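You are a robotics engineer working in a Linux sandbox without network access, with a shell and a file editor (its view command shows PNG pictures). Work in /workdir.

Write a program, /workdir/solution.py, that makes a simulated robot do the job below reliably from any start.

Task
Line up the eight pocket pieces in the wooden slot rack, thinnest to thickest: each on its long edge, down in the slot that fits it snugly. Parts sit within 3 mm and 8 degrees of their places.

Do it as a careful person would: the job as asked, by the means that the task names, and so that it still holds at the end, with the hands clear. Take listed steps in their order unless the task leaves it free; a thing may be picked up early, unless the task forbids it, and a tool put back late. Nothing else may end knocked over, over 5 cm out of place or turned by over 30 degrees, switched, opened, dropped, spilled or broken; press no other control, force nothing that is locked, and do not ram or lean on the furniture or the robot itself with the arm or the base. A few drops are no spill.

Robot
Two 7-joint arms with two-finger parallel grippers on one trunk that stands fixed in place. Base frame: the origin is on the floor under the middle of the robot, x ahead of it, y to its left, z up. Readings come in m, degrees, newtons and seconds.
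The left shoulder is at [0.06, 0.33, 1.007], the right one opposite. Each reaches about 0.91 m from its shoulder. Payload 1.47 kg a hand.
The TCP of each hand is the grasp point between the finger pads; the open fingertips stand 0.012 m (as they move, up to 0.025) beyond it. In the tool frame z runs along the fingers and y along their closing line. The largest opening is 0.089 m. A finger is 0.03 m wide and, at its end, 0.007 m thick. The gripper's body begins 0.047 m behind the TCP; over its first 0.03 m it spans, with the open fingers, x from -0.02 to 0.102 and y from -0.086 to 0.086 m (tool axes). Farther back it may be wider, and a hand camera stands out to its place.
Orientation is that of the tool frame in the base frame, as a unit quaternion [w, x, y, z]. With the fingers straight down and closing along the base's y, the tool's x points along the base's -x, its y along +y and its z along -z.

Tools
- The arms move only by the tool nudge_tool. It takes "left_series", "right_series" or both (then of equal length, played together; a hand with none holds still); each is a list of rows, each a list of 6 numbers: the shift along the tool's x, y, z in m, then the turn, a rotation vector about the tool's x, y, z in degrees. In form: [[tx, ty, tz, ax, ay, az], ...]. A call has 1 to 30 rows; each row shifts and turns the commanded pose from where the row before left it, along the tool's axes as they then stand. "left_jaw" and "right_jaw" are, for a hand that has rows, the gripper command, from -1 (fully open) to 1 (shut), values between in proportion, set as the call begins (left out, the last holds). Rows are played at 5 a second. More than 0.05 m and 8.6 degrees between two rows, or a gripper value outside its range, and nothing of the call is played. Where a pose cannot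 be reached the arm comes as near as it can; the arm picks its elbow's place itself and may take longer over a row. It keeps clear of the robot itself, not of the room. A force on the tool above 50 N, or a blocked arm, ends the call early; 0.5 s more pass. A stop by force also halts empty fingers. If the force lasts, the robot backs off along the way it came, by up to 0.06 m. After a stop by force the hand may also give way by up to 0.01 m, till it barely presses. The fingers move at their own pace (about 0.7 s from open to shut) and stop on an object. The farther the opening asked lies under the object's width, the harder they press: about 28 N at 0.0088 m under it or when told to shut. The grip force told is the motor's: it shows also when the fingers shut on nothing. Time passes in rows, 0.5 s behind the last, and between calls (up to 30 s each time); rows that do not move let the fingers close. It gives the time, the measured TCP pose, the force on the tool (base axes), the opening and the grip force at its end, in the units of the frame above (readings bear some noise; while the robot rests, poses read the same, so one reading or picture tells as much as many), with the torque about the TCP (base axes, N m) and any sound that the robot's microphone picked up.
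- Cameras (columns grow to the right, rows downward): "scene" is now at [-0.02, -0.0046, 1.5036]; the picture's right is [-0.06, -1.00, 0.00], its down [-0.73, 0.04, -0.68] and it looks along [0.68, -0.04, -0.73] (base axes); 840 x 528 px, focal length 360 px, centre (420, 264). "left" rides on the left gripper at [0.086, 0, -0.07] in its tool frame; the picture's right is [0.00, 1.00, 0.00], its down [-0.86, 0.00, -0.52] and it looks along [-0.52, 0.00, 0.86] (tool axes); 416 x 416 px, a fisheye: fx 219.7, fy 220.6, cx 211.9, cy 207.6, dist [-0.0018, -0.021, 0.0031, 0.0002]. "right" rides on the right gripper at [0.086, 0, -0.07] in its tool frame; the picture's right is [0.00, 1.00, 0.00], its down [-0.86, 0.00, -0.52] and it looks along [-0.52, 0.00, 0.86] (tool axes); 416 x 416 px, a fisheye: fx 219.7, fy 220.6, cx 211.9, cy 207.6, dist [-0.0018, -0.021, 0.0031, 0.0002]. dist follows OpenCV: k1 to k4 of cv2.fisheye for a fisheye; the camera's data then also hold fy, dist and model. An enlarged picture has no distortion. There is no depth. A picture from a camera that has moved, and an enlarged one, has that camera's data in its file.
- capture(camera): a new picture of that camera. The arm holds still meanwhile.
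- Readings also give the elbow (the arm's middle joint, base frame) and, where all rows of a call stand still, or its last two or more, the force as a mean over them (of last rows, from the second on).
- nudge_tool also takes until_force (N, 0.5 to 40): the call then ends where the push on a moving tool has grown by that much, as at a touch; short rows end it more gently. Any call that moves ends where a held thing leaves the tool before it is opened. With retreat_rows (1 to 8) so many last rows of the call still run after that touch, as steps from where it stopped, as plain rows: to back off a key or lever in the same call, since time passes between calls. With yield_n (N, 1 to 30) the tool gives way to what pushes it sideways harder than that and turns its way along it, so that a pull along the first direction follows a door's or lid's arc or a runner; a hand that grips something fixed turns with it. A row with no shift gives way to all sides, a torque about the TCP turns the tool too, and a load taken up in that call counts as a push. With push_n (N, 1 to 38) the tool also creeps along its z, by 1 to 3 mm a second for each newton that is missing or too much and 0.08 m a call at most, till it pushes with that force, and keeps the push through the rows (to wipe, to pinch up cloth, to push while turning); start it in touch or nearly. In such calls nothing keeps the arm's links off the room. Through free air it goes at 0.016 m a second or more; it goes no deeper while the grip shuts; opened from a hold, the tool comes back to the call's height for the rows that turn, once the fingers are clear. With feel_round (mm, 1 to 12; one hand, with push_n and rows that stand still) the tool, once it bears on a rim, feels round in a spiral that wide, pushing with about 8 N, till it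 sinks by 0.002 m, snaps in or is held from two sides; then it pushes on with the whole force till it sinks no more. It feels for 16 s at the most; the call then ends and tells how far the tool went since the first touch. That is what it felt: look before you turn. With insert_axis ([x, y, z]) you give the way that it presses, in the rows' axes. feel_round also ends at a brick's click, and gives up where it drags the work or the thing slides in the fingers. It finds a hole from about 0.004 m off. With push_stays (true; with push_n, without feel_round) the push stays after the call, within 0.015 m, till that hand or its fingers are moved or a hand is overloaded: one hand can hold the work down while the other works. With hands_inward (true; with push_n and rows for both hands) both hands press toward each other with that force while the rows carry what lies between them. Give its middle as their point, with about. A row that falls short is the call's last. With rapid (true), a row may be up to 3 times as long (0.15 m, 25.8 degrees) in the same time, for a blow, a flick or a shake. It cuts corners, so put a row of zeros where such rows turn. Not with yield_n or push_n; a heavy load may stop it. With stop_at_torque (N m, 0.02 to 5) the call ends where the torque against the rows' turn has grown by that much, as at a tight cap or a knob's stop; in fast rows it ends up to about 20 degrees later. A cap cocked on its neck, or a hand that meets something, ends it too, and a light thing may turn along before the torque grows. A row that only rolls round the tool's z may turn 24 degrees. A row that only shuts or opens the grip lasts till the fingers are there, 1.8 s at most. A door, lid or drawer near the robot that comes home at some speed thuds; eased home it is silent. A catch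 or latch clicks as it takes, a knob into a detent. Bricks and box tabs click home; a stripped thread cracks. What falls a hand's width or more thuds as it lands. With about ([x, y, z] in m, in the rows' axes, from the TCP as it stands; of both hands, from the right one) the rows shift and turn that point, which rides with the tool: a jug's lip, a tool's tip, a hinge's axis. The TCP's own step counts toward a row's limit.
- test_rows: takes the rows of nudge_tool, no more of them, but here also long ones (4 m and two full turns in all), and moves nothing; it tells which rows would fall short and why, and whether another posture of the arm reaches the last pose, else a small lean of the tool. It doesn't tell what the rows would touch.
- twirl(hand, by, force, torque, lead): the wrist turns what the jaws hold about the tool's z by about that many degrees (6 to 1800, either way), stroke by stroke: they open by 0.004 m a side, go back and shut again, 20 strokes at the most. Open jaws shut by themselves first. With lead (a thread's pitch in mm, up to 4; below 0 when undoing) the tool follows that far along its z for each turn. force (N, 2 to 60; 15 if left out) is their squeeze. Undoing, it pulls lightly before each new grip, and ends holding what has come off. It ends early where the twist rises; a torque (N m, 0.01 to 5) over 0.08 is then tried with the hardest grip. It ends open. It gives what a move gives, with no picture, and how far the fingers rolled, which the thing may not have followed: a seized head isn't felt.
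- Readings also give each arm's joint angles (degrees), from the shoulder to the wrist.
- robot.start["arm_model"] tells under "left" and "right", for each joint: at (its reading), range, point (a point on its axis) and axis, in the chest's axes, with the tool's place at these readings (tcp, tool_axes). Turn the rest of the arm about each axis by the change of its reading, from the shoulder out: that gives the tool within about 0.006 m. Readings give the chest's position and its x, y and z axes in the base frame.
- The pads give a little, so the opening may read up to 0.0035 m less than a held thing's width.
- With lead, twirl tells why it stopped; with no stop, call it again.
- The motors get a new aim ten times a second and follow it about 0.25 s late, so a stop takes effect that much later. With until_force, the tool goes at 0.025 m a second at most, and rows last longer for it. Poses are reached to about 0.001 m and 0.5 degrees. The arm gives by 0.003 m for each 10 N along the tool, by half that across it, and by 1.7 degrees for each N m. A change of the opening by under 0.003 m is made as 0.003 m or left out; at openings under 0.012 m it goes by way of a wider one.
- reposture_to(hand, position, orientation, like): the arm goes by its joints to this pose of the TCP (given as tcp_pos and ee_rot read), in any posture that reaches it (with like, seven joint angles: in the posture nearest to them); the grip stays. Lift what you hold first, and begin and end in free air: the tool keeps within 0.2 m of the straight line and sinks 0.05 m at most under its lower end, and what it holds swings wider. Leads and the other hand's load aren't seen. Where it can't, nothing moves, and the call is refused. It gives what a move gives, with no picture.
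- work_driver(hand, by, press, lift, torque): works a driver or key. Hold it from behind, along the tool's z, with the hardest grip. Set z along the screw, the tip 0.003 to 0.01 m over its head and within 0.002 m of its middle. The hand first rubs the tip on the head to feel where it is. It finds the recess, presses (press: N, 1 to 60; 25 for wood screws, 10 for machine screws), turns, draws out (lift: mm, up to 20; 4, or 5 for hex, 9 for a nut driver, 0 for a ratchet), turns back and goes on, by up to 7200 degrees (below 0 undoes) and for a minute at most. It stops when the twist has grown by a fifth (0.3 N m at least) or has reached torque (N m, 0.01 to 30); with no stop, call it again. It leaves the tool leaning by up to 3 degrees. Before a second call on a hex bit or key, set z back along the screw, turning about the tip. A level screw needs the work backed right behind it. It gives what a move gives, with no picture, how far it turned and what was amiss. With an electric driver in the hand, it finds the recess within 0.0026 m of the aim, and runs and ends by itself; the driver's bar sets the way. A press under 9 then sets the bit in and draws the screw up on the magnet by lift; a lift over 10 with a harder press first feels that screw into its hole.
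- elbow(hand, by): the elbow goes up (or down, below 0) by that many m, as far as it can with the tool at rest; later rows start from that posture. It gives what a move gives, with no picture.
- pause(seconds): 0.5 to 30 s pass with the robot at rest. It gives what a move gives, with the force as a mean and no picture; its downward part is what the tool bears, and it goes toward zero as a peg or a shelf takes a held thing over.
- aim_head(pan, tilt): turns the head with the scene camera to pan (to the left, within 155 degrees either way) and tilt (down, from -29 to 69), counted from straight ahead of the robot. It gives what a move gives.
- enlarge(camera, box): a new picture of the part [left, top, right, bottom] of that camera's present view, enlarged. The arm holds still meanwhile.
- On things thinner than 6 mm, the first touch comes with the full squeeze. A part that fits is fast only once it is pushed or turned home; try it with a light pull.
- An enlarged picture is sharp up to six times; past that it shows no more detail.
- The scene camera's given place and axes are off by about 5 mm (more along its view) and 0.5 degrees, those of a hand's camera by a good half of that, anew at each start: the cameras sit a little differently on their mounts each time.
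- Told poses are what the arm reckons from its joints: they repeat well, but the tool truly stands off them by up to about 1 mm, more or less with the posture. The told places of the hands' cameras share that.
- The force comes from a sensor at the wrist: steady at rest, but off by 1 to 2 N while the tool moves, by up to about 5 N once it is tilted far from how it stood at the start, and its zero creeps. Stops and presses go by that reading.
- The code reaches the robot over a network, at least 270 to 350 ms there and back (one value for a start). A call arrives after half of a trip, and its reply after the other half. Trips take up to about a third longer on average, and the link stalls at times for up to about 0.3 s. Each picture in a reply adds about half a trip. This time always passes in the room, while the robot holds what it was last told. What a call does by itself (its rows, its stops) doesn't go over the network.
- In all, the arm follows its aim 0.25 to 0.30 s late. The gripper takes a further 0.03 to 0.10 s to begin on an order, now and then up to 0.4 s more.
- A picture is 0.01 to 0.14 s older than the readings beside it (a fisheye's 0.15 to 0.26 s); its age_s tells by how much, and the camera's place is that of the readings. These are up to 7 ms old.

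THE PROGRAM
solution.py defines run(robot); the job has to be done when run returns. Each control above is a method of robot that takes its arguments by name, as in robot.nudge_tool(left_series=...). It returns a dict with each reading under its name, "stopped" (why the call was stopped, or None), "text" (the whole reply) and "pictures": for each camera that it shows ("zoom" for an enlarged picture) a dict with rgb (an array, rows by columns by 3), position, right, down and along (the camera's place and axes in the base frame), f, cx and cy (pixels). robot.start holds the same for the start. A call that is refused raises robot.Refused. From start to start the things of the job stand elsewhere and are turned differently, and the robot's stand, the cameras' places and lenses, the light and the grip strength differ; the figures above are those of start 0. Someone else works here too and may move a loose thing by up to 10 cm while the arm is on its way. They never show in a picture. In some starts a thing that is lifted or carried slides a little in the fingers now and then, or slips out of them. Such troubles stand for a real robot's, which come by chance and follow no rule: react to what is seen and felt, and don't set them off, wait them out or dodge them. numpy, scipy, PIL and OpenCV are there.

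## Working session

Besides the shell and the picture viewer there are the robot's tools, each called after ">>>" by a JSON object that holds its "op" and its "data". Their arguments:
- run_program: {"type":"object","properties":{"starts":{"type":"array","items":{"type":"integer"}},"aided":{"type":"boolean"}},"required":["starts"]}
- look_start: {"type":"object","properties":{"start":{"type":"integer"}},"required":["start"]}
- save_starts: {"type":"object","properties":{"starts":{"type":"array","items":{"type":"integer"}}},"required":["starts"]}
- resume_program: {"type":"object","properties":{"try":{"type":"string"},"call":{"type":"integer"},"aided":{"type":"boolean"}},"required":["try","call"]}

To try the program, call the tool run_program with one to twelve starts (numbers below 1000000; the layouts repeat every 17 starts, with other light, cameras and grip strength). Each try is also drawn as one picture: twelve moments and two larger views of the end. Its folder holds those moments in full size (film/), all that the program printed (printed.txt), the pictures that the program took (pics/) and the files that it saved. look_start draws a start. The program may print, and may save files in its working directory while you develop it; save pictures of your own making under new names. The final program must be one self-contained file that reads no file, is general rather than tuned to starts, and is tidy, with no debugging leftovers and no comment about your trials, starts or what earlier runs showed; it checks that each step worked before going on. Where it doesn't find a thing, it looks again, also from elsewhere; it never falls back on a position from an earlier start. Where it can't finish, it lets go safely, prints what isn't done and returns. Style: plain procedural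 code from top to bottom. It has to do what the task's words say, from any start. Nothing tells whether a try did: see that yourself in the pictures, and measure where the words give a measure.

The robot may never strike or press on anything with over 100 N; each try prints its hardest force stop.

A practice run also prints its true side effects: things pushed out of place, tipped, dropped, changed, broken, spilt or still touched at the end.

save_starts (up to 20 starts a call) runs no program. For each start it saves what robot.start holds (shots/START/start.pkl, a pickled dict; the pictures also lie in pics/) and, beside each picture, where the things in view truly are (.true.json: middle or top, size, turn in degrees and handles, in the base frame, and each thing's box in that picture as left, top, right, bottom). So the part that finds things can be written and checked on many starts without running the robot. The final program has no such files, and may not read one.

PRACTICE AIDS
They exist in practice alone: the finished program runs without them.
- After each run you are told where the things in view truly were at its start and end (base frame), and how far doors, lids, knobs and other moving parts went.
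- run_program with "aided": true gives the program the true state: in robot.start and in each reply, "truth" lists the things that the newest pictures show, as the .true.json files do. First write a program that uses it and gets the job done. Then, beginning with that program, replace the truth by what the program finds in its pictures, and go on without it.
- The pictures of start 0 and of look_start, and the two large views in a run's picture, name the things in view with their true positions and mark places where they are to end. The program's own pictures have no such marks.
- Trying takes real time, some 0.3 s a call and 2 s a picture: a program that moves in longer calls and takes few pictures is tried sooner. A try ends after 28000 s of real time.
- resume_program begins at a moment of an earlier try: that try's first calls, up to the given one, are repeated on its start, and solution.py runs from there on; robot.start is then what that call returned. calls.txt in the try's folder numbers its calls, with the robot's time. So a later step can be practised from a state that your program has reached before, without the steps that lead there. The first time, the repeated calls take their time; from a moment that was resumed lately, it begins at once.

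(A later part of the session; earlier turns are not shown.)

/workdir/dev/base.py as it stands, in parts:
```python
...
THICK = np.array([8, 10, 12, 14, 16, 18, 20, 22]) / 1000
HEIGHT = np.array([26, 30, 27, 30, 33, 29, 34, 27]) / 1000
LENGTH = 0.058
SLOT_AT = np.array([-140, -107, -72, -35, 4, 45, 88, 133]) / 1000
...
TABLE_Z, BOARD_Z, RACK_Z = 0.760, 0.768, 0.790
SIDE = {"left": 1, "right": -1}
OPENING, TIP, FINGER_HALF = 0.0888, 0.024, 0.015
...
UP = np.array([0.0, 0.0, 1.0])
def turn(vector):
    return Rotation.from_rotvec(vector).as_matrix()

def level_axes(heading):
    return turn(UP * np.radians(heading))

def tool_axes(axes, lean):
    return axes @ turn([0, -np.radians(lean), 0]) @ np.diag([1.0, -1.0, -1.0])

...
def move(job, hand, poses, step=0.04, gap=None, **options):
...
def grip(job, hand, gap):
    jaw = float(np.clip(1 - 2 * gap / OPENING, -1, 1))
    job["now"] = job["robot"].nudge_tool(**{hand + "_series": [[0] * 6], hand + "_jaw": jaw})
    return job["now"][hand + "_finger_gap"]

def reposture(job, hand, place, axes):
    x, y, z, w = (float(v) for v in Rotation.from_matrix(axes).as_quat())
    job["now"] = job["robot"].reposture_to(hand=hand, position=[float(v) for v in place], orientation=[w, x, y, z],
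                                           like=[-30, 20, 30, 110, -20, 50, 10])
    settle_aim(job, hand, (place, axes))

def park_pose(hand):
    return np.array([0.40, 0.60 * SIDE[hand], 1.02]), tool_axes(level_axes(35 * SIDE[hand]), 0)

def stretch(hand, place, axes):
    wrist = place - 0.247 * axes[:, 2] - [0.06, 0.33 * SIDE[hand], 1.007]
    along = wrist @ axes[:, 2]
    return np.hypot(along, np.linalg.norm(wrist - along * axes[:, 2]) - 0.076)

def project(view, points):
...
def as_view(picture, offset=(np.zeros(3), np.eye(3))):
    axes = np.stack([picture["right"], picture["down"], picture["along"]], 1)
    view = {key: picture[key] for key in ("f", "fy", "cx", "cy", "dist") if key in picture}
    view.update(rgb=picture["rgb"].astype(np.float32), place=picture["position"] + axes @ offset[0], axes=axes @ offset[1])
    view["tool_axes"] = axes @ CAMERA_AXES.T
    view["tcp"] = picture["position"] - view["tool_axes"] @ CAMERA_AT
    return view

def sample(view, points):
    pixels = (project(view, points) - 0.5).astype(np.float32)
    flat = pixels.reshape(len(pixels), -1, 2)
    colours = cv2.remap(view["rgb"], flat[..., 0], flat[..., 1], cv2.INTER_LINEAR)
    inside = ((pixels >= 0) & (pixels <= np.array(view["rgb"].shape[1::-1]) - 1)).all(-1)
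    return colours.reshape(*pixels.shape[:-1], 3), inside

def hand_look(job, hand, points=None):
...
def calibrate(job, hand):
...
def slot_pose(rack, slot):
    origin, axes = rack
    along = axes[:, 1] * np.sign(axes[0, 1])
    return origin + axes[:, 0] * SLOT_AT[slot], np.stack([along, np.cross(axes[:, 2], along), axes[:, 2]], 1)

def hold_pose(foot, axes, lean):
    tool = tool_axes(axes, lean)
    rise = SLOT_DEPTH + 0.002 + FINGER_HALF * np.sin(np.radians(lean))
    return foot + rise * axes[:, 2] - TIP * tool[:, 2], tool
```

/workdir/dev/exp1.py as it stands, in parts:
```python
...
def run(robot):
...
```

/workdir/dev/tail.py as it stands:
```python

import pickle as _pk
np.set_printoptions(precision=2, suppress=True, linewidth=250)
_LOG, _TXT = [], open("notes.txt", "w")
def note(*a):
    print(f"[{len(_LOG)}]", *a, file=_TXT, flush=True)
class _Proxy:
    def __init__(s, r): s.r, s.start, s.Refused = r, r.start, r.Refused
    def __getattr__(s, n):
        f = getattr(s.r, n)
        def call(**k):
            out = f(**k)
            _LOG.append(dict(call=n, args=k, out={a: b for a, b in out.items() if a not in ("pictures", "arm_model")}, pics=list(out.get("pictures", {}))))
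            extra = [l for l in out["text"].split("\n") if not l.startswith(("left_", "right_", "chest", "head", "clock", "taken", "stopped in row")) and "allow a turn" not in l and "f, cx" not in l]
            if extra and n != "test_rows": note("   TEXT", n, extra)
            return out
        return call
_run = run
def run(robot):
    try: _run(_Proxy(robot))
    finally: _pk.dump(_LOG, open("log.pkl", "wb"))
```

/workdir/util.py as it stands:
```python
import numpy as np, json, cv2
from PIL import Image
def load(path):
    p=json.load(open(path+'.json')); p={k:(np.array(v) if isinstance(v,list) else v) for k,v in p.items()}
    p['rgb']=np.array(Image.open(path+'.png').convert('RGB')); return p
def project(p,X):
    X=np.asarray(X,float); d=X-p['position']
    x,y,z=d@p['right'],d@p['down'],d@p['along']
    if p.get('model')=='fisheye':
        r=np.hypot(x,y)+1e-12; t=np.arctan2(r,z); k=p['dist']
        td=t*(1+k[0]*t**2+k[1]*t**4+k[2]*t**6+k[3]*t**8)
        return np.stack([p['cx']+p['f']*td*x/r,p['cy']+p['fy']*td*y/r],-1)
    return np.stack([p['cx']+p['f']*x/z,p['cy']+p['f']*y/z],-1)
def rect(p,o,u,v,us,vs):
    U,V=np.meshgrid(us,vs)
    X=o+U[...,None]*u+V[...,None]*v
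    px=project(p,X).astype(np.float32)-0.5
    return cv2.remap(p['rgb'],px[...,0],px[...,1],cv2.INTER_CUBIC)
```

View /workdir/pics/m.png

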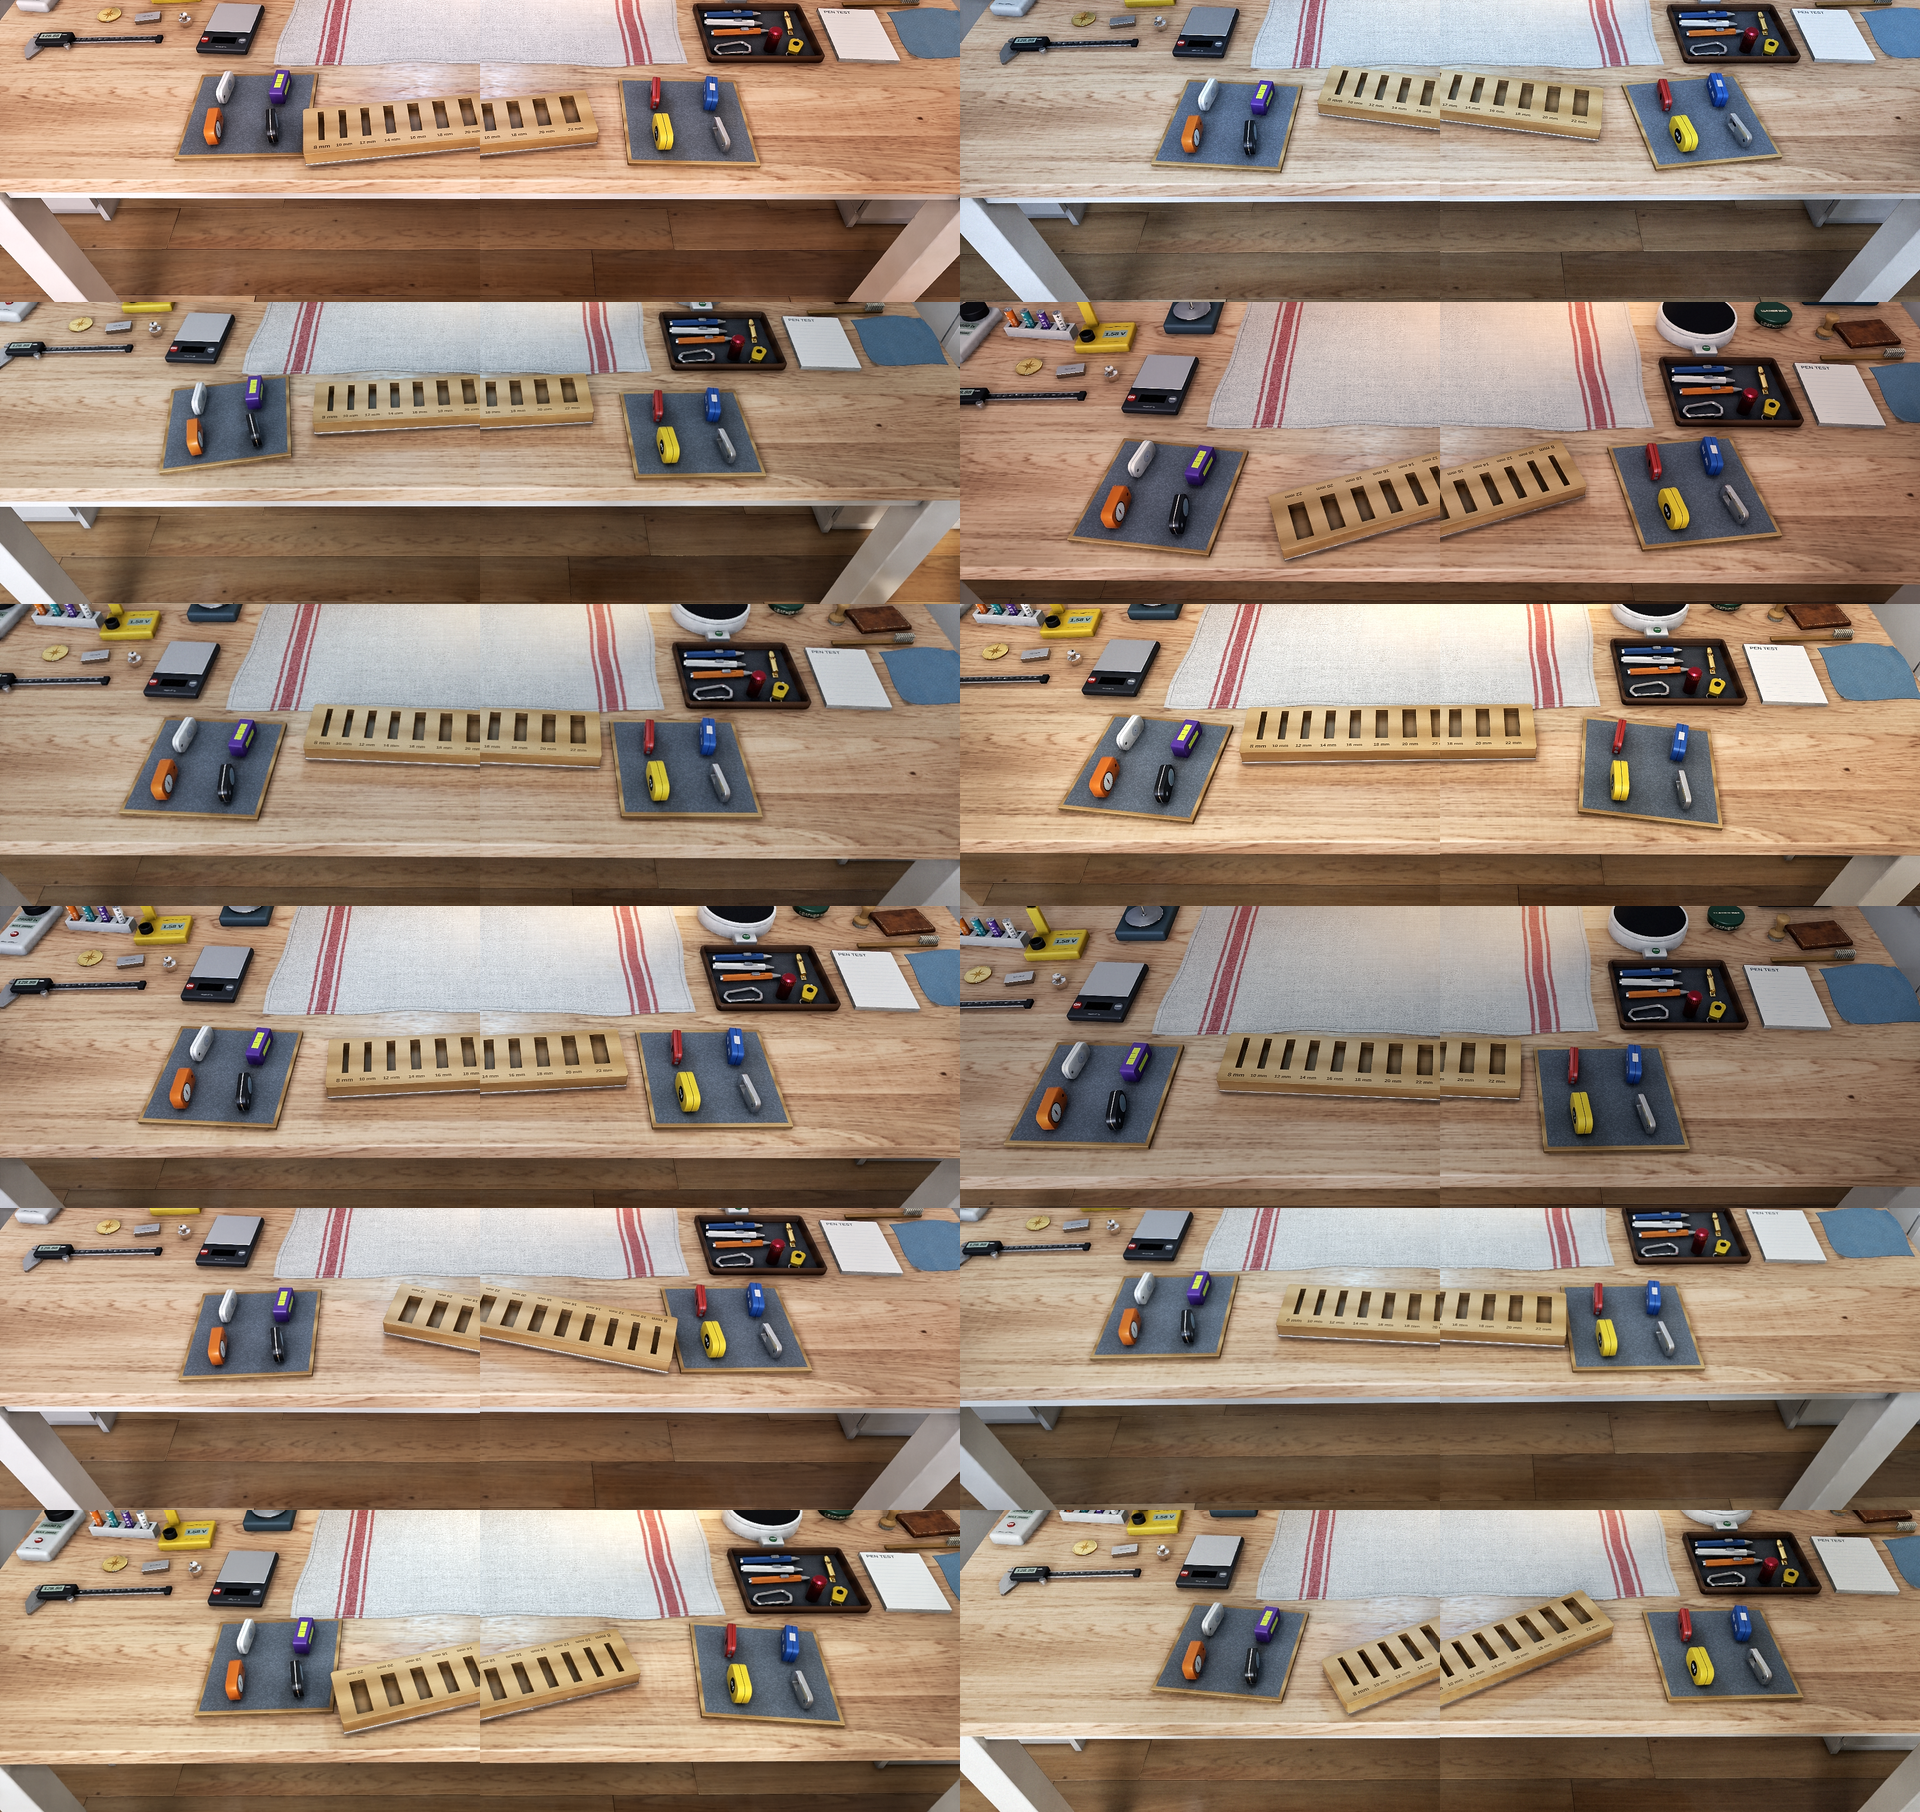

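```bash
cd /workdir && cat > dev/data.py <<'E'
import sys,pickle,glob,json,numpy as np
sys.path[:0]=['/workdir','/workdir/dev']
from util import load
NAMES = ["bottle opener", "key finder", "keyring light", "pocket loupe", "pocket compass","pill case", "pocket tape measure", "pocket level"]
def calls(run):
    """log entries, each with 'file' (picture) and T (newest truth known just after), T0 (before)"""
    L=pickle.load(open(run+'/log.pkl','rb'))
    files=[f[:-4] for f in sorted(glob.glob(run+'/pics/*.png')) if not f.split('/')[-1].startswith('000')]
    k=0;T={}
    for n,l in enumerate(L):
        l['n']=n+1
        if l['call'] in('capture','enlarge') and k<len(files): l['file']=files[k]; k+=1
        for t in l['out'].get('truth',[]): T={**T,t['name']:t}
        l['T']=T
    return L
def offsets(run):
    import re
    from scipy.spatial.transform import Rotation
    out={}
    for line in open(run+'/notes.txt'):
        m=re.search(r'calib (\w+) \(array\(\[(.*?)\]',line)
        if m:
            x=np.array([float(v) for v in m.group(2).split(',')]); out[m.group(1)]=(x[:3]/1000,Rotation.from_rotvec(np.radians(x[3:])).as_matrix())
    return out
def kinds(run):
    """labelled hand pictures of the old aided runs"""
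    L=calls(run); out=[]
    for k,l in enumerate(L):
        if l['call']=='enlarge' and l['args']['camera']!='scene':
            h=l['args']['camera']; p=L[k-1]; o=p['out']
            if p['call']!='nudge_tool': continue
            g=o[h+'_finger_gap']; T=L[min(k+1,len(L)-1)]['T']; tcp=np.array(o[h+'_tcp_pos'])
            near=min(range(8),key=lambda i:np.linalg.norm(np.array(T[NAMES[i]]['centre'])[:2]-tcp[:2]) if NAMES[i] in T else 9)
            if abs(g-0.06)<0.002: kind='pre'
            elif o[h+'_grip_force']>8: kind='held' if len(p['args'][h+'_series'])==1 else 'hover'
            else: kind='post'
            out.append(dict(run=run,kind=kind,hand=h,i=near,file=l['file'],T=T,n=k+1,gap=g))
    return out
E
python3 - <<'E'
import sys; sys.path[:0]=['/workdir/dev']
from data import *
from PIL import Image
runs=sorted(glob.glob('/workdir/runs/007_*'))
S=200
W=Image.new('RGB',(8*S,len(runs[:8])*S))
for k,r in enumerate([runs[j] for j in (0,1,2,3,4,5,7,11)]):
    for e in kinds(r):
        if e['kind']=='pre': W.paste(Image.open(e['file']+'.png').resize((S,S),Image.LANCZOS),(e['i']*S,k*S))
W.save('/workdir/pics/m.png')
E
```

```text
(no output)
```

View /workdir/pics/m.png

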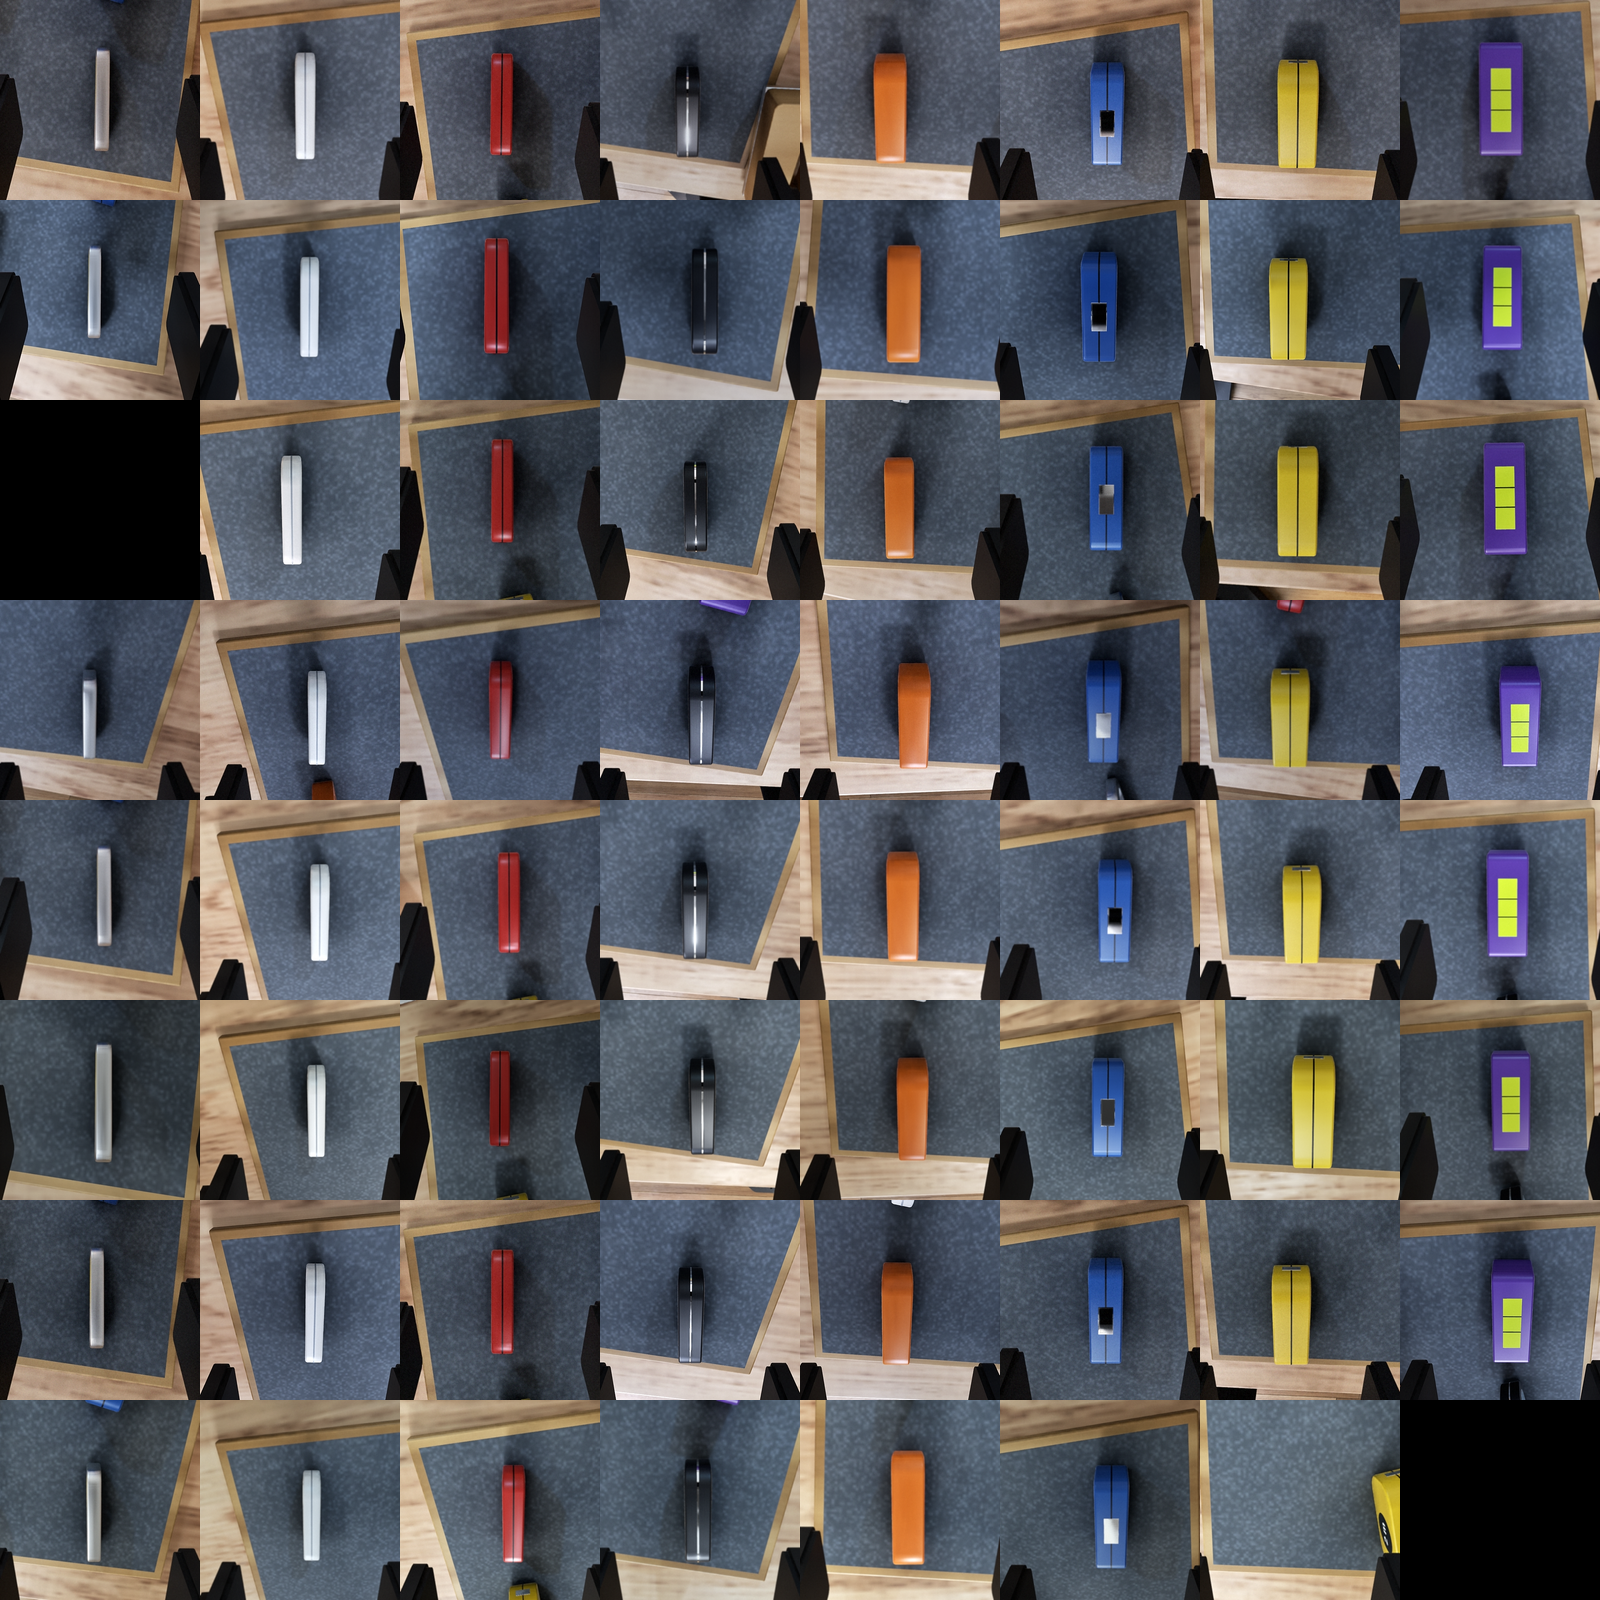

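```bash
cd /workdir && cat > dev/moves.py <<'E'
import sys; sys.path[:0]=['/workdir/dev']
from data import *
np.set_printoptions(precision=3,suppress=True,linewidth=200)
def moves(run):
    L=pickle.load(open(run+'/log.pkl','rb')); last={}
    for k,l in enumerate(L):
        o=l['out']
        for t in o.get('truth',[]):
            n=t['name']
            if n not in NAMES+['slot rack'] or 'centre' not in t: continue
            c=np.array(t['centre'])
            if n in last and np.linalg.norm(c-last[n][0])>0.008:
                d=[min(np.linalg.norm(np.array(o[h+'_tcp_pos'])-c),np.linalg.norm(np.array(last[n][3][h+'_tcp_pos'])-last[n][0])) for h in('left','right')]
                if min(d)>0.045 or n=='slot rack': print(run[-11:],'call',last[n][2],'->',k+1,l['call'],o['clock'],n,last[n][0],last[n][1],'->',c,t['yaw'],'tilt',t['tilt'],'tcp',o['left_tcp_pos'],o['right_tcp_pos'])
            last[n]=(c,t['yaw'],k+1,o)
if __name__=='__main__':
    for r in sys.argv[1:]: moves(r)
E
python3 dev/moves.py runs/00[567]*; sed -n 150,160p runs/007_start8/calls.txt; python3 - <<'E'
import sys; sys.path[:0]=['/workdir/dev']
from data import *
from base import *
np.set_printoptions(precision=0,suppress=True,linewidth=200)
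runs=sorted(glob.glob('/workdir/runs/007_*'))
for r in runs:
    L=calls(r); T=L[7]['T']
    vs=[as_view(load(L[k]['file'])) for k in (4,6)]
    row=[]
    g=np.array([[x,y,0.76] for x in np.linspace(.47,.72,30) for y in np.linspace(-.6,.6,100)])
    c=np.concatenate([(lambda a:a[0][a[1]])(sample(v,g[None])) for v in vs]); wood=np.median(c,0)
    for i in range(8):
        t=T[NAMES[i]]; B=level_axes(t['yaw']+90); p=np.array(t['centre'])
        v=vs[0 if p[1]>0 else 1]
        px=project(v,p[None])[0]
        # local search for the blob: print colour at most distinct spot
        row.append(px)
    print(r[-8:],'wood',wood)
E
```

```text
150 230.3 s nudge_tool
151 232.2 s nudge_tool
152 232.5 s enlarge
153 235.6 s nudge_tool
154 235.9 s enlarge
155 237.4 s pause
156 238.8 s nudge_tool
157 240.7 s nudge_tool
158 242.2 s nudge_tool
159 242.6 s enlarge
160 245.9 s nudge_tool
7_start0 wood [187. 135. 106.]
_start13 wood [174. 152. 141.]
_start15 wood [157. 127. 104.]
7_start2 wood [167. 128. 102.]
_start21 wood [169. 142. 116.]
_start23 wood [208. 167. 128.]
_start29 wood [188. 156. 126.]
7_start3 wood [138. 113.  92.]
_start33 wood [184. 148. 119.]
7_start5 wood [163. 135. 116.]
7_start7 wood [202. 168. 130.]
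7_start8 wood [178. 150. 117.]Traceback (most recent call last):
  File "/workdir/dev/moves.py", line 17, in <module>
    for r in sys.argv[1:]: moves(r)
                           ~~~~~^^^
  File "/workdir/dev/moves.py", line 7, in moves
    o=l['out']
      ~^^^^^^^
KeyError: 'out'
```

```bash
cd /workdir && python3 dev/moves.py runs/00[67]* | cut -c1-250
```

```text
Traceback (most recent call last):
  File "/workdir/dev/moves.py", line 17, in <module>
    for r in sys.argv[1:]: moves(r)
                           ~~~~~^^^
  File "/workdir/dev/moves.py", line 13, in moves
    d=[min(np.linalg.norm(np.array(o[h+'_tcp_pos'])-c),np.linalg.norm(np.array(last[n][3][h+'_tcp_pos'])-last[n][0])) for h in('left','right')]
                                                                               ~~~~~~~~~~^^^^^^^^^^^^^^
KeyError: 'left_tcp_pos'
```

```bash
cd /workdir && sed -i "s/        o=l\['out'\]/        o={**(o if k else {}),'truth':[],**l['out']}/" dev/moves.py && python3 dev/moves.py runs/00[67]* | cut -c1-250
```

```text
007_start21 call 98 -> 99 nudge_tool 156.6 pocket compass [0.654 0.033 0.801] 87.0 -> [0.663 0.039 0.8  ] 87.0 tilt 18 tcp [0.4001, 0.5999, 1.0198] [0.6182, 0.1166, 0.8636]
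/007_start5 call 148 -> 149 nudge_tool 240.6 pocket level [ 0.66  -0.079  0.806] 90.0 -> [ 0.66  -0.07   0.809] 84.0 tilt 135 tcp [0.398, 0.5993, 1.019] [0.6898, -0.0477, 0.8497]
/007_start5 call 156 -> 157 nudge_tool 252.3 pocket level [ 0.663 -0.056  0.808] 77.0 -> [ 0.49  -0.06   0.697] 65.0 tilt 130 tcp [0.398, 0.5989, 1.0188] [0.6858, -0.063, 0.822]
/007_start5 call 157 -> 158 nudge_tool 253.4 pocket level [ 0.49  -0.06   0.697] 65.0 -> [0.086 0.566 0.018] -175.0 tilt 90 tcp [0.3983, 0.5989, 1.0189] [0.6878, -0.0631, 0.827]
/007_start5 call 158 -> 159 nudge_tool 255.3 pocket level [0.086 0.566 0.018] -175.0 -> [0.089 0.588 0.011] 126.0 tilt 90 tcp [0.3983, 0.5989, 1.019] [0.6901, -0.0636, 0.8219]
/007_start8 call 152 -> 153 nudge_tool 235.6 pocket tape measure [ 0.605 -0.33   0.785] -86.0 -> [ 0.605 -0.39   0.786] -74.0 tilt 12 tcp [0.3985, 0.5991, 1.0198] [0.6007, -0.3285, 0.8695]
```

```bash
cd /workdir && cat > dev/see.py <<'E'

def plan_view(views, centre, half, step):
    """What the views show of a level plane, as a map with rows along x and columns along y."""
    xs, ys = (c + np.arange(-h, h + step / 2, step) for c, h in zip(centre, half))
    grid = np.stack([*np.meshgrid(xs, ys, indexing="ij"), np.full((len(xs), len(ys)), centre[2])], -1)
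    colours, seen = np.zeros(grid.shape, np.float32), np.zeros(grid.shape[:2], bool)
    for view in views:
        more, inside = sample(view, grid)
        colours[inside & ~seen] = more[inside & ~seen]
        seen |= inside
    return grid, colours, seen

def find_rack(views, centre, half):
    step = 0.002
    grid, colours, seen = plan_view(views, np.r_[centre[:2], RACK_Z], half, step)
    usual = cv2.medianBlur(colours.astype(np.uint8), 31)
    odd = np.minimum(np.linalg.norm(np.log((colours + 10) / (usual + 10.0)), axis=2) / 0.6, 1).astype(np.float32)
    odd[~seen] = 0.4
    offsets = np.stack(np.meshgrid(*[np.arange(-88, 89) * step] * 2, indexing="ij"), -1)
    best = (-1, None)
    for heading in np.r_[40:141:2, 220:321:2]:
        axes = level_axes(heading)
        x, y = np.moveaxis(offsets @ axes[:2, :2], -1, 0)
        beside = (np.abs(x[..., None] - SLOT_AT) - THICK / 2).min(-1)
        slots = (beside < 0) & (np.abs(y) < 0.029)
        walls = (x > -0.160) & (x < 0.160) & (np.abs(y) < 0.037) & ((beside > 0.002) | (np.abs(y) > 0.032))
        score = cv2.filter2D(odd, -1, slots / slots.sum() - walls / walls.sum())
        at = np.unravel_index(score.argmax(), score.shape)
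        if score[at] > best[0]:
            best = score[at], (grid[at], axes)
    return best
E
cat > dev/t1.py <<'E'
import sys,time; sys.path[:0]=['/workdir/dev']
from data import *
exec(open('/workdir/dev/base.py').read()); exec(open('/workdir/dev/see.py').read())
np.set_printoptions(precision=1,suppress=True,linewidth=200)
def true_rack(T):
    t = T["slot rack"]; R = level_axes(t["yaw"])
    return np.array(t["centre"]) + [0, 0, 0.015] + R[:, 1] * 0.0075, R
def cmp(r,T):
    o,R=true_rack(T); return (r[0]-o)[:2]*1000, round(np.degrees(Rotation.from_matrix(r[1]@R.T).as_rotvec()[2]),1)
if __name__=='__main__':
  for r in sorted(glob.glob('/workdir/runs/007_*')):
    L=calls(r); T=L[7]['T']; off=offsets(r)
    vs=[as_view(load(L[k]['file'])) for k in (4,6)]
    t=time.time(); s,rack=find_rack(vs,[0.65,0],(0.3,0.45)); print(r[-8:],'scene %.2f'%s,*cmp(rack,T),end=' | ')
    v=as_view(load(L[-2]['file'])); s,rack=find_rack([v],[0.65,0],(0.3,0.45)); print('end %.2f'%s,*cmp(rack,L[-1]['T']),end=' | ')
    for l in L:
        if l['call']=='capture' and l['args']['camera']!='scene':
            v=as_view(load(l['file']),off[l['args']['camera']]); s,rack=find_rack([v],true_rack(T)[0],(0.2,0.3)); print('hand %.2f'%s,*cmp(rack,l['T']),end=' | ')
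    print('%.1fs'%(time.time()-t))
E
python3 dev/t1.py
```

```text
7_start0 scene 0.70 [ 7.6 -4.2] -1.0 | end 0.53 [ 7.6 -4.2] -3.0 | hand 0.62 [2. 0.] -1.0 | hand 0.43 [0. 0.] -1.0 | 3.7s
_start13 scene 0.71 [ 1.6 13.3] 0.0 | end 0.47 [-0.4 13.3] 0.0 | hand 0.61 [0. 2.] 0.0 | hand 0.42 [0. 0.] 0.0 | 3.7s
_start15 scene 0.68 [-8.5  4.5] -0.0 | end 0.58 [-10.5   2.5] -0.0 | hand 0.60 [0. 2.] -0.0 | hand 0.43 [0. 2.] -0.0 | hand 0.37 [0. 0.] -0.0 | 4.6s
7_start2 scene 0.65 [ 4.1 10.4] 1.0 | end 0.45 [ 4.1 10.4] 1.0 | hand 0.64 [ 0. -2.] 1.0 | hand 0.56 [ 0. -2.] 1.0 | hand 0.48 [0. 0.] 1.0 | 4.6s
_start21 scene 0.69 [-0.5  5.4] 1.0 | end 0.50 [10.5 43.4] 3.0 | hand 0.56 [-2.  2.] 1.0 | hand 0.51 [0. 0.] -1.0 | hand 0.44 [0. 0.] 1.0 | hand 0.48 [1. 0.] -1.0 | 5.2s
_start23 scene 0.68 [ 5.5 -7.1] 1.0 | end 0.47 [ 5.5 -7.1] 1.0 | hand 0.60 [2. 0.] 1.0 | hand 0.40 [2. 0.] -1.0 | 3.9s
_start29 scene 0.69 [-2.5 -2.5] -0.0 | end 0.53 [ 9.5 -0.5] -0.0 | hand 0.57 [2. 0.] -0.0 | hand 0.43 [2. 0.] -0.0 | 3.8s
7_start3 scene 0.68 [2.5 1.4] 1.0 | end 0.47 [ 8.5 39.4] 3.0 | hand 0.57 [2. 2.] -1.0 | hand 0.45 [2. 0.] -1.0 | 3.8s
_start33 scene 0.65 [-4.8 -7.1] 0.0 | end 0.48 [-6.8 -7.1] 2.0 | hand 0.65 [0. 2.] 0.0 | hand 0.50 [0. 0.] 0.0 | 3.8s
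7_start5 scene 0.68 [19.5  2.8] 2.0 | end 0.45 [18.5  2.8] 2.0 | hand 0.55 [0. 0.] 0.0 | hand 0.50 [1. 0.] 0.0 | hand 0.40 [ 1. 36.] 0.0 | hand 0.39 [1. 0.] 0.0 | 5.4s
7_start7 scene 0.60 [ 1.2 -0.8] -1.0 | end 0.45 [-0.8 -2.8] -1.0 | hand 0.65 [-2.  0.] -1.0 | hand 0.46 [0. 2.] -1.0 | 3.7s
7_start8 scene 0.76 [-3.7 -1.4] 1.0 | end 0.41 [1.4 0.5] -2.0 | hand 0.66 [0. 0.] 1.0 | hand 0.46 [-6. -2.] 3.0 | hand 0.29 [-0.9 -0.1] -0.0 | hand 0.37 [-4.9 -4.1] 2.0 | 5.2s
```

```bash
cd /workdir && cat >> dev/see.py <<'E'

def corners(piece, radius=0.007):
    """Points round a piece about its middle: x along it, y through it, z up when it stands on its long edge."""
    arc = np.radians([0, 22, 45, 68, 90])
    quarter = np.stack([LENGTH / 2 - radius + radius * np.cos(arc), np.full(5, THICK[piece] / 2),
                        HEIGHT[piece] / 2 - radius + radius * np.sin(arc)], 1)
    return np.concatenate([quarter * [x, y, z] for x in (-1, 1) for y in (-1, 1) for z in (-1, 1)])

def outline(view, points):
    """Evenly spread points on the outline that a convex thing shows, with its outward normals in the picture."""
    pixels = project(view, points)
    ring = cv2.convexHull(pixels.astype(np.float32), returnPoints=False)[:, 0]
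    ring = np.r_[ring, ring[0]]
    sides = np.diff(pixels[ring], axis=0)
    run = np.r_[0, np.cumsum(np.linalg.norm(sides, axis=1))]
    stops = (np.arange(80) + 0.5) / 80 * run[-1]
    side = np.searchsorted(run, stops) - 1
    share = ((stops - run[side]) / np.diff(run)[side])[:, None]
    normals = sides[side, ::-1] * [1, -1] / np.diff(run)[side, None]
    return (1 - share) * points[ring[side]] + share * points[ring[side + 1]], normals

def fit_piece(view, piece, pose, reaches=(0.004, 0.0025, 0.0015), radius=0.007):
    centre, axes = pose
    x = np.zeros(4)
    def posed(points, x):
        return centre + x[:3] / 1000 + (points - centre) @ turn(UP * np.radians(x[3])).T
    body = centre + corners(piece, radius) @ axes.T
    per_mm = view["f"] / np.linalg.norm(centre - view["place"]) / 1000
    for reach in reaches:
        rim, normals = outline(view, posed(body, x))
        steps = np.linspace(-reach, reach, 2 * int(reach / 0.0001) + 1) * 1000
        pixels = project(view, rim)
        lines = pixels[:, None, None] + per_mm * (steps[:, None, None] * normals[:, None, None]
                + np.linspace(-0.8, 0.8, 5)[:, None] * (normals[:, ::-1] * [1, -1])[:, None, None])
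        lines = (lines - 0.5).astype(np.float32).reshape(len(rim), -1, 2)
        colours = cv2.remap(view["rgb"], lines[..., 0], lines[..., 1], cv2.INTER_LINEAR, borderMode=cv2.BORDER_REPLICATE).reshape(len(rim), -1, 5, 3).mean(2)
        slope = np.linalg.norm(gaussian_filter1d(np.log(colours + 15), 2.5, axis=1, order=1), axis=2) * 10
        peak = (slope * np.exp(-0.5 * (steps / (1000 * reach)) ** 2)).argmax(1)
        strength = slope[np.arange(len(rim)), peak]
        found = (pixels * normals).sum(1) / per_mm + steps[peak]
        rim = centre + (rim - centre - x[:3] / 1000) @ turn(UP * np.radians(x[3]))
        def misses(x):
            return (project(view, posed(rim, x)) * normals).sum(1) / per_mm - found
        x = least_squares(lambda x: np.r_[misses(x) * np.minimum(strength / 0.4, 1), x * [0.01, 0.01, 0.05, 0.01]], x,
                          loss="cauchy", f_scale=150 * reach).x
    good = (strength > 0.2) & (np.abs(misses(x)) < 0.5)
    return (centre + x[:3] / 1000, turn(UP * np.radians(x[3])) @ axes), good.mean(), x, np.median(strength), np.minimum(np.abs(misses(x)),1).mean()
E
cat > dev/t2.py <<'E'
import sys,time; sys.path[:0]=['/workdir/dev']
from data import *
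exec(open('/workdir/dev/base.py').read()); exec(open('/workdir/dev/see.py').read())
np.set_printoptions(precision=2,suppress=True,linewidth=200)
E=[e for r in sorted(glob.glob('/workdir/runs/00[67]_*')) for e in kinds(r) if e['kind']=='pre']
for i in range(8):
  for rad in (0.003,0.005,0.007,0.009,0.011):
    rows=[]
    for e in E:
        if e['i']!=i or '_start8' in e['run']: continue
        v=as_view(load(e['file']),offsets(e['run'])[e['hand']]); t=e['T'][NAMES[i]]
        pose=(np.array(t['centre']),level_axes(t['yaw']+90))
        p,q,x,s,m=fit_piece(v,i,pose,radius=rad); x[0]*=np.sign(1); rows.append(np.r_[x,q,s,m])
    rows=np.array(rows); print(i,rad,len(rows),'mean',rows.mean(0),'sd',rows.std(0)[:4],'min q',rows[:,4].min())
E
python3 dev/t2.py
```

```text
0 0.003 11 mean [-0.62  0.08 -4.   -0.08  0.96  2.23  0.16] sd [1.34 0.95 3.77 0.24] min q 0.8875
0 0.005 11 mean [ 0.22  0.22 -1.68 -0.07  0.95  2.23  0.13] sd [0.96 0.88 2.93 0.24] min q 0.9
0 0.007 11 mean [-0.01  0.17 -2.64 -0.06  0.98  2.27  0.12] sd [0.79 0.9  1.7  0.26] min q 0.9625
0 0.009 11 mean [ 0.15  0.2  -1.52 -0.08  0.98  2.27  0.11] sd [1.53 0.91 2.55 0.24] min q 0.95
0 0.011 11 mean [ 0.26  0.22 -0.43 -0.07  0.98  2.27  0.11] sd [2.3  0.9  2.96 0.24] min q 0.9375
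1 0.003 13 mean [-0.72  0.23  1.09 -0.06  0.89  2.38  0.14] sd [1.14 0.71 2.4  0.39] min q 0.8625
1 0.005 13 mean [-0.22  0.15  1.04 -0.04  0.9   2.41  0.13] sd [1.28 0.71 2.   0.39] min q 0.875
1 0.007 13 mean [-0.36  0.15  0.05 -0.05  0.94  2.46  0.13] sd [0.9  0.75 2.14 0.37] min q 0.9
1 0.009 13 mean [-0.05  0.1  -0.02 -0.04  0.98  2.47  0.11] sd [0.86 0.77 1.44 0.37] min q 0.925
1 0.011 13 mean [ 0.75 -0.    1.81 -0.04  1.    2.49  0.06] sd [0.81 0.83 0.82 0.37] min q 0.975
2 0.003 13 mean [-1.24  0.56 -5.9  -0.41  0.85  1.17  0.25] sd [1.89 0.61 3.22 0.37] min q 0.675
2 0.005 13 mean [-0.58  0.51 -3.45 -0.51  0.87  1.17  0.24] sd [1.18 0.56 2.5  0.5 ] min q 0.725
2 0.007 13 mean [-0.02  0.44 -1.57 -0.51  0.86  1.17  0.22] sd [0.62 0.51 1.93 0.51] min q 0.725
2 0.009 13 mean [ 0.49  0.36  0.16 -0.38  0.86  1.17  0.21] sd [0.57 0.56 2.24 0.41] min q 0.725
2 0.011 13 mean [ 0.75  0.26  1.35 -0.06  0.85  1.17  0.21] sd [1.57 0.68 4.98 0.31] min q 0.725
3 0.003 13 mean [ -7.14  -1.01 -16.12  -0.21   0.85   1.62   0.22] sd [2.68 0.88 2.99 0.38] min q 0.6875
3 0.005 13 mean [ -5.67  -0.81 -13.15   0.04   0.87   1.63   0.24] sd [2.01 0.89 1.55 0.5 ] min q 0.725
3 0.007 13 mean [ -4.32  -0.56 -10.08  -0.01   0.78   1.62   0.26] sd [1.34 0.85 1.03 0.65] min q 0.65
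3 0.009 13 mean [-3.2  -0.35 -7.52 -0.12  0.71  1.61  0.31] sd [0.74 0.8  1.1  0.7 ] min q 0.475
3 0.011 13 mean [ -4.38  -0.62 -10.13  -0.08   0.74   1.61   0.29] sd [1.86 1.03 4.61 0.72] min q 0.5625
4 0.003 13 mean [-1.14  0.03 -0.68 -0.03  0.82  1.41  0.21] sd [0.6  1.01 2.98 0.38] min q 0.65
4 0.005 13 mean [-1.28  0.08 -2.1  -0.05  0.86  1.44  0.22] sd [1.02 0.96 3.38 0.37] min q 0.675
4 0.007 13 mean [-0.81  0.05 -1.59 -0.04  0.89  1.46  0.21] sd [0.61 1.01 2.43 0.55] min q 0.7125
4 0.009 13 mean [ 0.04  0.03  0.17 -0.04  0.93  1.47  0.14] sd [0.68 1.01 0.92 0.42] min q 0.875
4 0.011 13 mean [ 0.81  0.05  2.   -0.03  0.95  1.48  0.11] sd [1.06 1.01 0.66 0.39] min q 0.9125
5 0.003 13 mean [-1.34  0.63 -4.79 -0.68  0.77  1.16  0.31] sd [1.22 0.76 1.32 0.52] min q 0.675
5 0.005 13 mean [-0.35  0.42 -1.89 -0.39  0.82  1.14  0.27] sd [0.85 0.76 1.25 0.58] min q 0.7125
5 0.007 13 mean [ 0.78  0.23  0.83 -0.05  0.76  1.14  0.28] sd [0.59 0.76 0.98 0.24] min q 0.675
5 0.009 13 mean [ 1.44  0.14  2.48 -0.05  0.72  1.12  0.32] sd [0.72 0.81 1.07 0.57] min q 0.625
5 0.011 13 mean [ 0.58  0.27  1.18 -0.09  0.74  1.13  0.29] sd [2.05 0.8  3.12 0.28] min q 0.625
6 0.003 13 mean [-1.63  0.38 -1.09 -0.12  0.8   1.78  0.2 ] sd [1.   0.72 1.95 0.26] min q 0.6625
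6 0.005 13 mean [-1.22  0.42 -1.01 -0.11  0.85  1.8   0.17] sd [0.87 0.72 1.46 0.26] min q 0.7375
6 0.007 13 mean [-0.72  0.47 -0.96 -0.09  0.86  1.81  0.16] sd [0.71 0.75 1.66 0.26] min q 0.7
6 0.009 13 mean [-0.35  0.48 -0.95 -0.09  0.87  1.87  0.18] sd [0.63 0.73 1.07 0.24] min q 0.8125
6 0.011 13 mean [-0.05  0.49 -1.43 -0.09  0.97  1.9   0.13] sd [0.59 0.73 0.86 0.26] min q 0.8625
7 0.003 13 mean [-0.33  0.26 -1.23 -0.19  0.86  1.09  0.23] sd [0.85 0.94 1.   0.45] min q 0.75
7 0.005 13 mean [ 0.33  0.08  1.01 -0.04  0.85  1.1   0.2 ] sd [0.66 1.01 0.91 0.35] min q 0.7
7 0.007 13 mean [ 0.68  0.08  2.19 -0.19  0.82  1.09  0.23] sd [0.82 1.05 1.03 0.59] min q 0.5875
7 0.009 13 mean [ 0.64  0.03  2.3  -0.09  0.78  1.06  0.27] sd [1.13 1.05 0.96 0.37] min q 0.5875
7 0.011 13 mean [ 0.52  0.08  1.8  -0.07  0.81  1.04  0.23] sd [1.3  1.07 2.37 0.39] min q 0.5875
```

```bash
cd /workdir && cat > dev/exp2.py <<'E'

def truth(job):
    for t in job["now"].get("truth", []): job["T"][t["name"]] = t
    return job["T"]
def true_rack(job):
    t = truth(job)["slot rack"]; R = level_axes(t["yaw"])
    return np.array(t["centre"]) + [0, 0, 0.015] + R[:, 1] * 0.0075, R
def scene_views(job):
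    views = []
    for y in (0.0, 0.36, -0.36):
        spot = np.array([0.62, y, RACK_Z]); lens = job["lens"]["scene"]
        middle = project(lens, spot); half = np.array([1, 528 / 840]) * lens["f"] * 0.27 / ((spot - lens["place"]) @ lens["axes"][:, 2])
        views.append(as_view(job["robot"].enlarge(camera="scene", box=[int(v) for v in np.r_[middle - half, middle + half]])["pictures"]["zoom"]))
        job["now"] = job["robot"].pause(seconds=0.5); truth(job)
    return views
def run(robot):
    job = dict(robot=robot, now=robot.start, T={}, aim={}, offset={h: (np.zeros(3), np.eye(3)) for h in SIDE},
               lens={h: as_view(robot.start["pictures"][h]) for h in SIDE})
    truth(job); rng = np.random.default_rng(int(robot.start["left_tcp_pos"][0] * 1e4))
    for hand in SIDE: reposture(job, hand, *park_pose(hand))
    robot.aim_head(pan=0, tilt=48); job["lens"]["scene"] = as_view(robot.capture(camera="scene")["pictures"]["scene"])
    scene_views(job); rack = true_rack(job)
    for hand, sg in SIDE.items():
        s, A = slot_pose(rack, 3)
        R = tool_axes(A, 20); reposture(job, hand, rack[0] + [-0.07, 0.08 * sg, 0.13], R)
        note("calib", hand, calibrate(job, hand))
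        for i in ([1, 3, 4, 7] if sg > 0 else [0, 2, 5, 6]):
            t = truth(job)[NAMES[i]]; B = level_axes((t["yaw"] + 180) % 180 - 90); foot = np.array([*t["centre"][:2], t["foot_top_z"][0]])
            lean = [L for L in (0, 10, 20, 30, 40) if stretch(hand, *hold_pose(foot, B, L)) < 0.59 or L == 40][0]
            p, R = hold_pose(foot, B, lean)
            move(job, hand, [(p + [0, 0, 0.08], R)], gap=0.06)
            if np.linalg.norm(np.array(truth(job)[NAMES[i]]["centre"]) - t["centre"]) > 0.003: continue
            move(job, hand, [(p + [0, 0, 0.02], R), (p, R)], step=0.015, gap=THICK[i] + 0.024)
            grip(job, hand, 0)
            goal = np.array([rack[0][0] + rng.uniform(-0.03, 0.03), rack[0][1] + sg * rng.uniform(-0.02, 0.1), p[2] + 0.058])
            up = np.r_[p[:2], goal[2]]; k = rng.uniform(0.0, 1.0)
            R2 = turn(rng.normal(size=3) * [0.15, 0, 0.3]) @ R
            move(job, hand, [(up, R), (up + k * (goal - up), R2)], step=0.03)
            move(job, hand, [(up + k * (goal - up) + [0, -sg * 0.04, 0], R2)], step=0.03, gap=0.05)
            move(job, hand, [(job["aim"][hand][0] + [0, 0, 0.04], R2)])
        move(job, hand, [park_pose(hand)], gap=OPENING)
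    note("survey"); scene_views(job)
    for hand, sg in SIDE.items():
        for i in ([1, 3, 4, 7] if sg > 0 else [0, 2, 5, 6]):
            t = truth(job)[NAMES[i]]; c = np.array(t["centre"]); note("piece", i, t)
            if c[2] < 0.7: continue
            foot = c + np.r_[rng.normal(size=2) * 0.006, 0]; foot[2] = 0.768
            B = level_axes(np.degrees(np.arctan2(foot[1] - 0.33 * sg, foot[0] - 0.06)))
            p, R = hold_pose(foot + [0, 0, 0.08], B, 25)
            move(job, hand, [(p, R)], gap=OPENING)
            hand_look(job, hand, foot + np.array([[a, b, 0.015] for a in (-0.07, 0.07) for b in (-0.07, 0.07)]) @ B.T); job["now"] = robot.pause(seconds=0.5)
        move(job, hand, [park_pose(hand)], gap=OPENING)
E
cat dev/base.py dev/exp2.py dev/tail.py > solution.py
```

```text
(no output)
```

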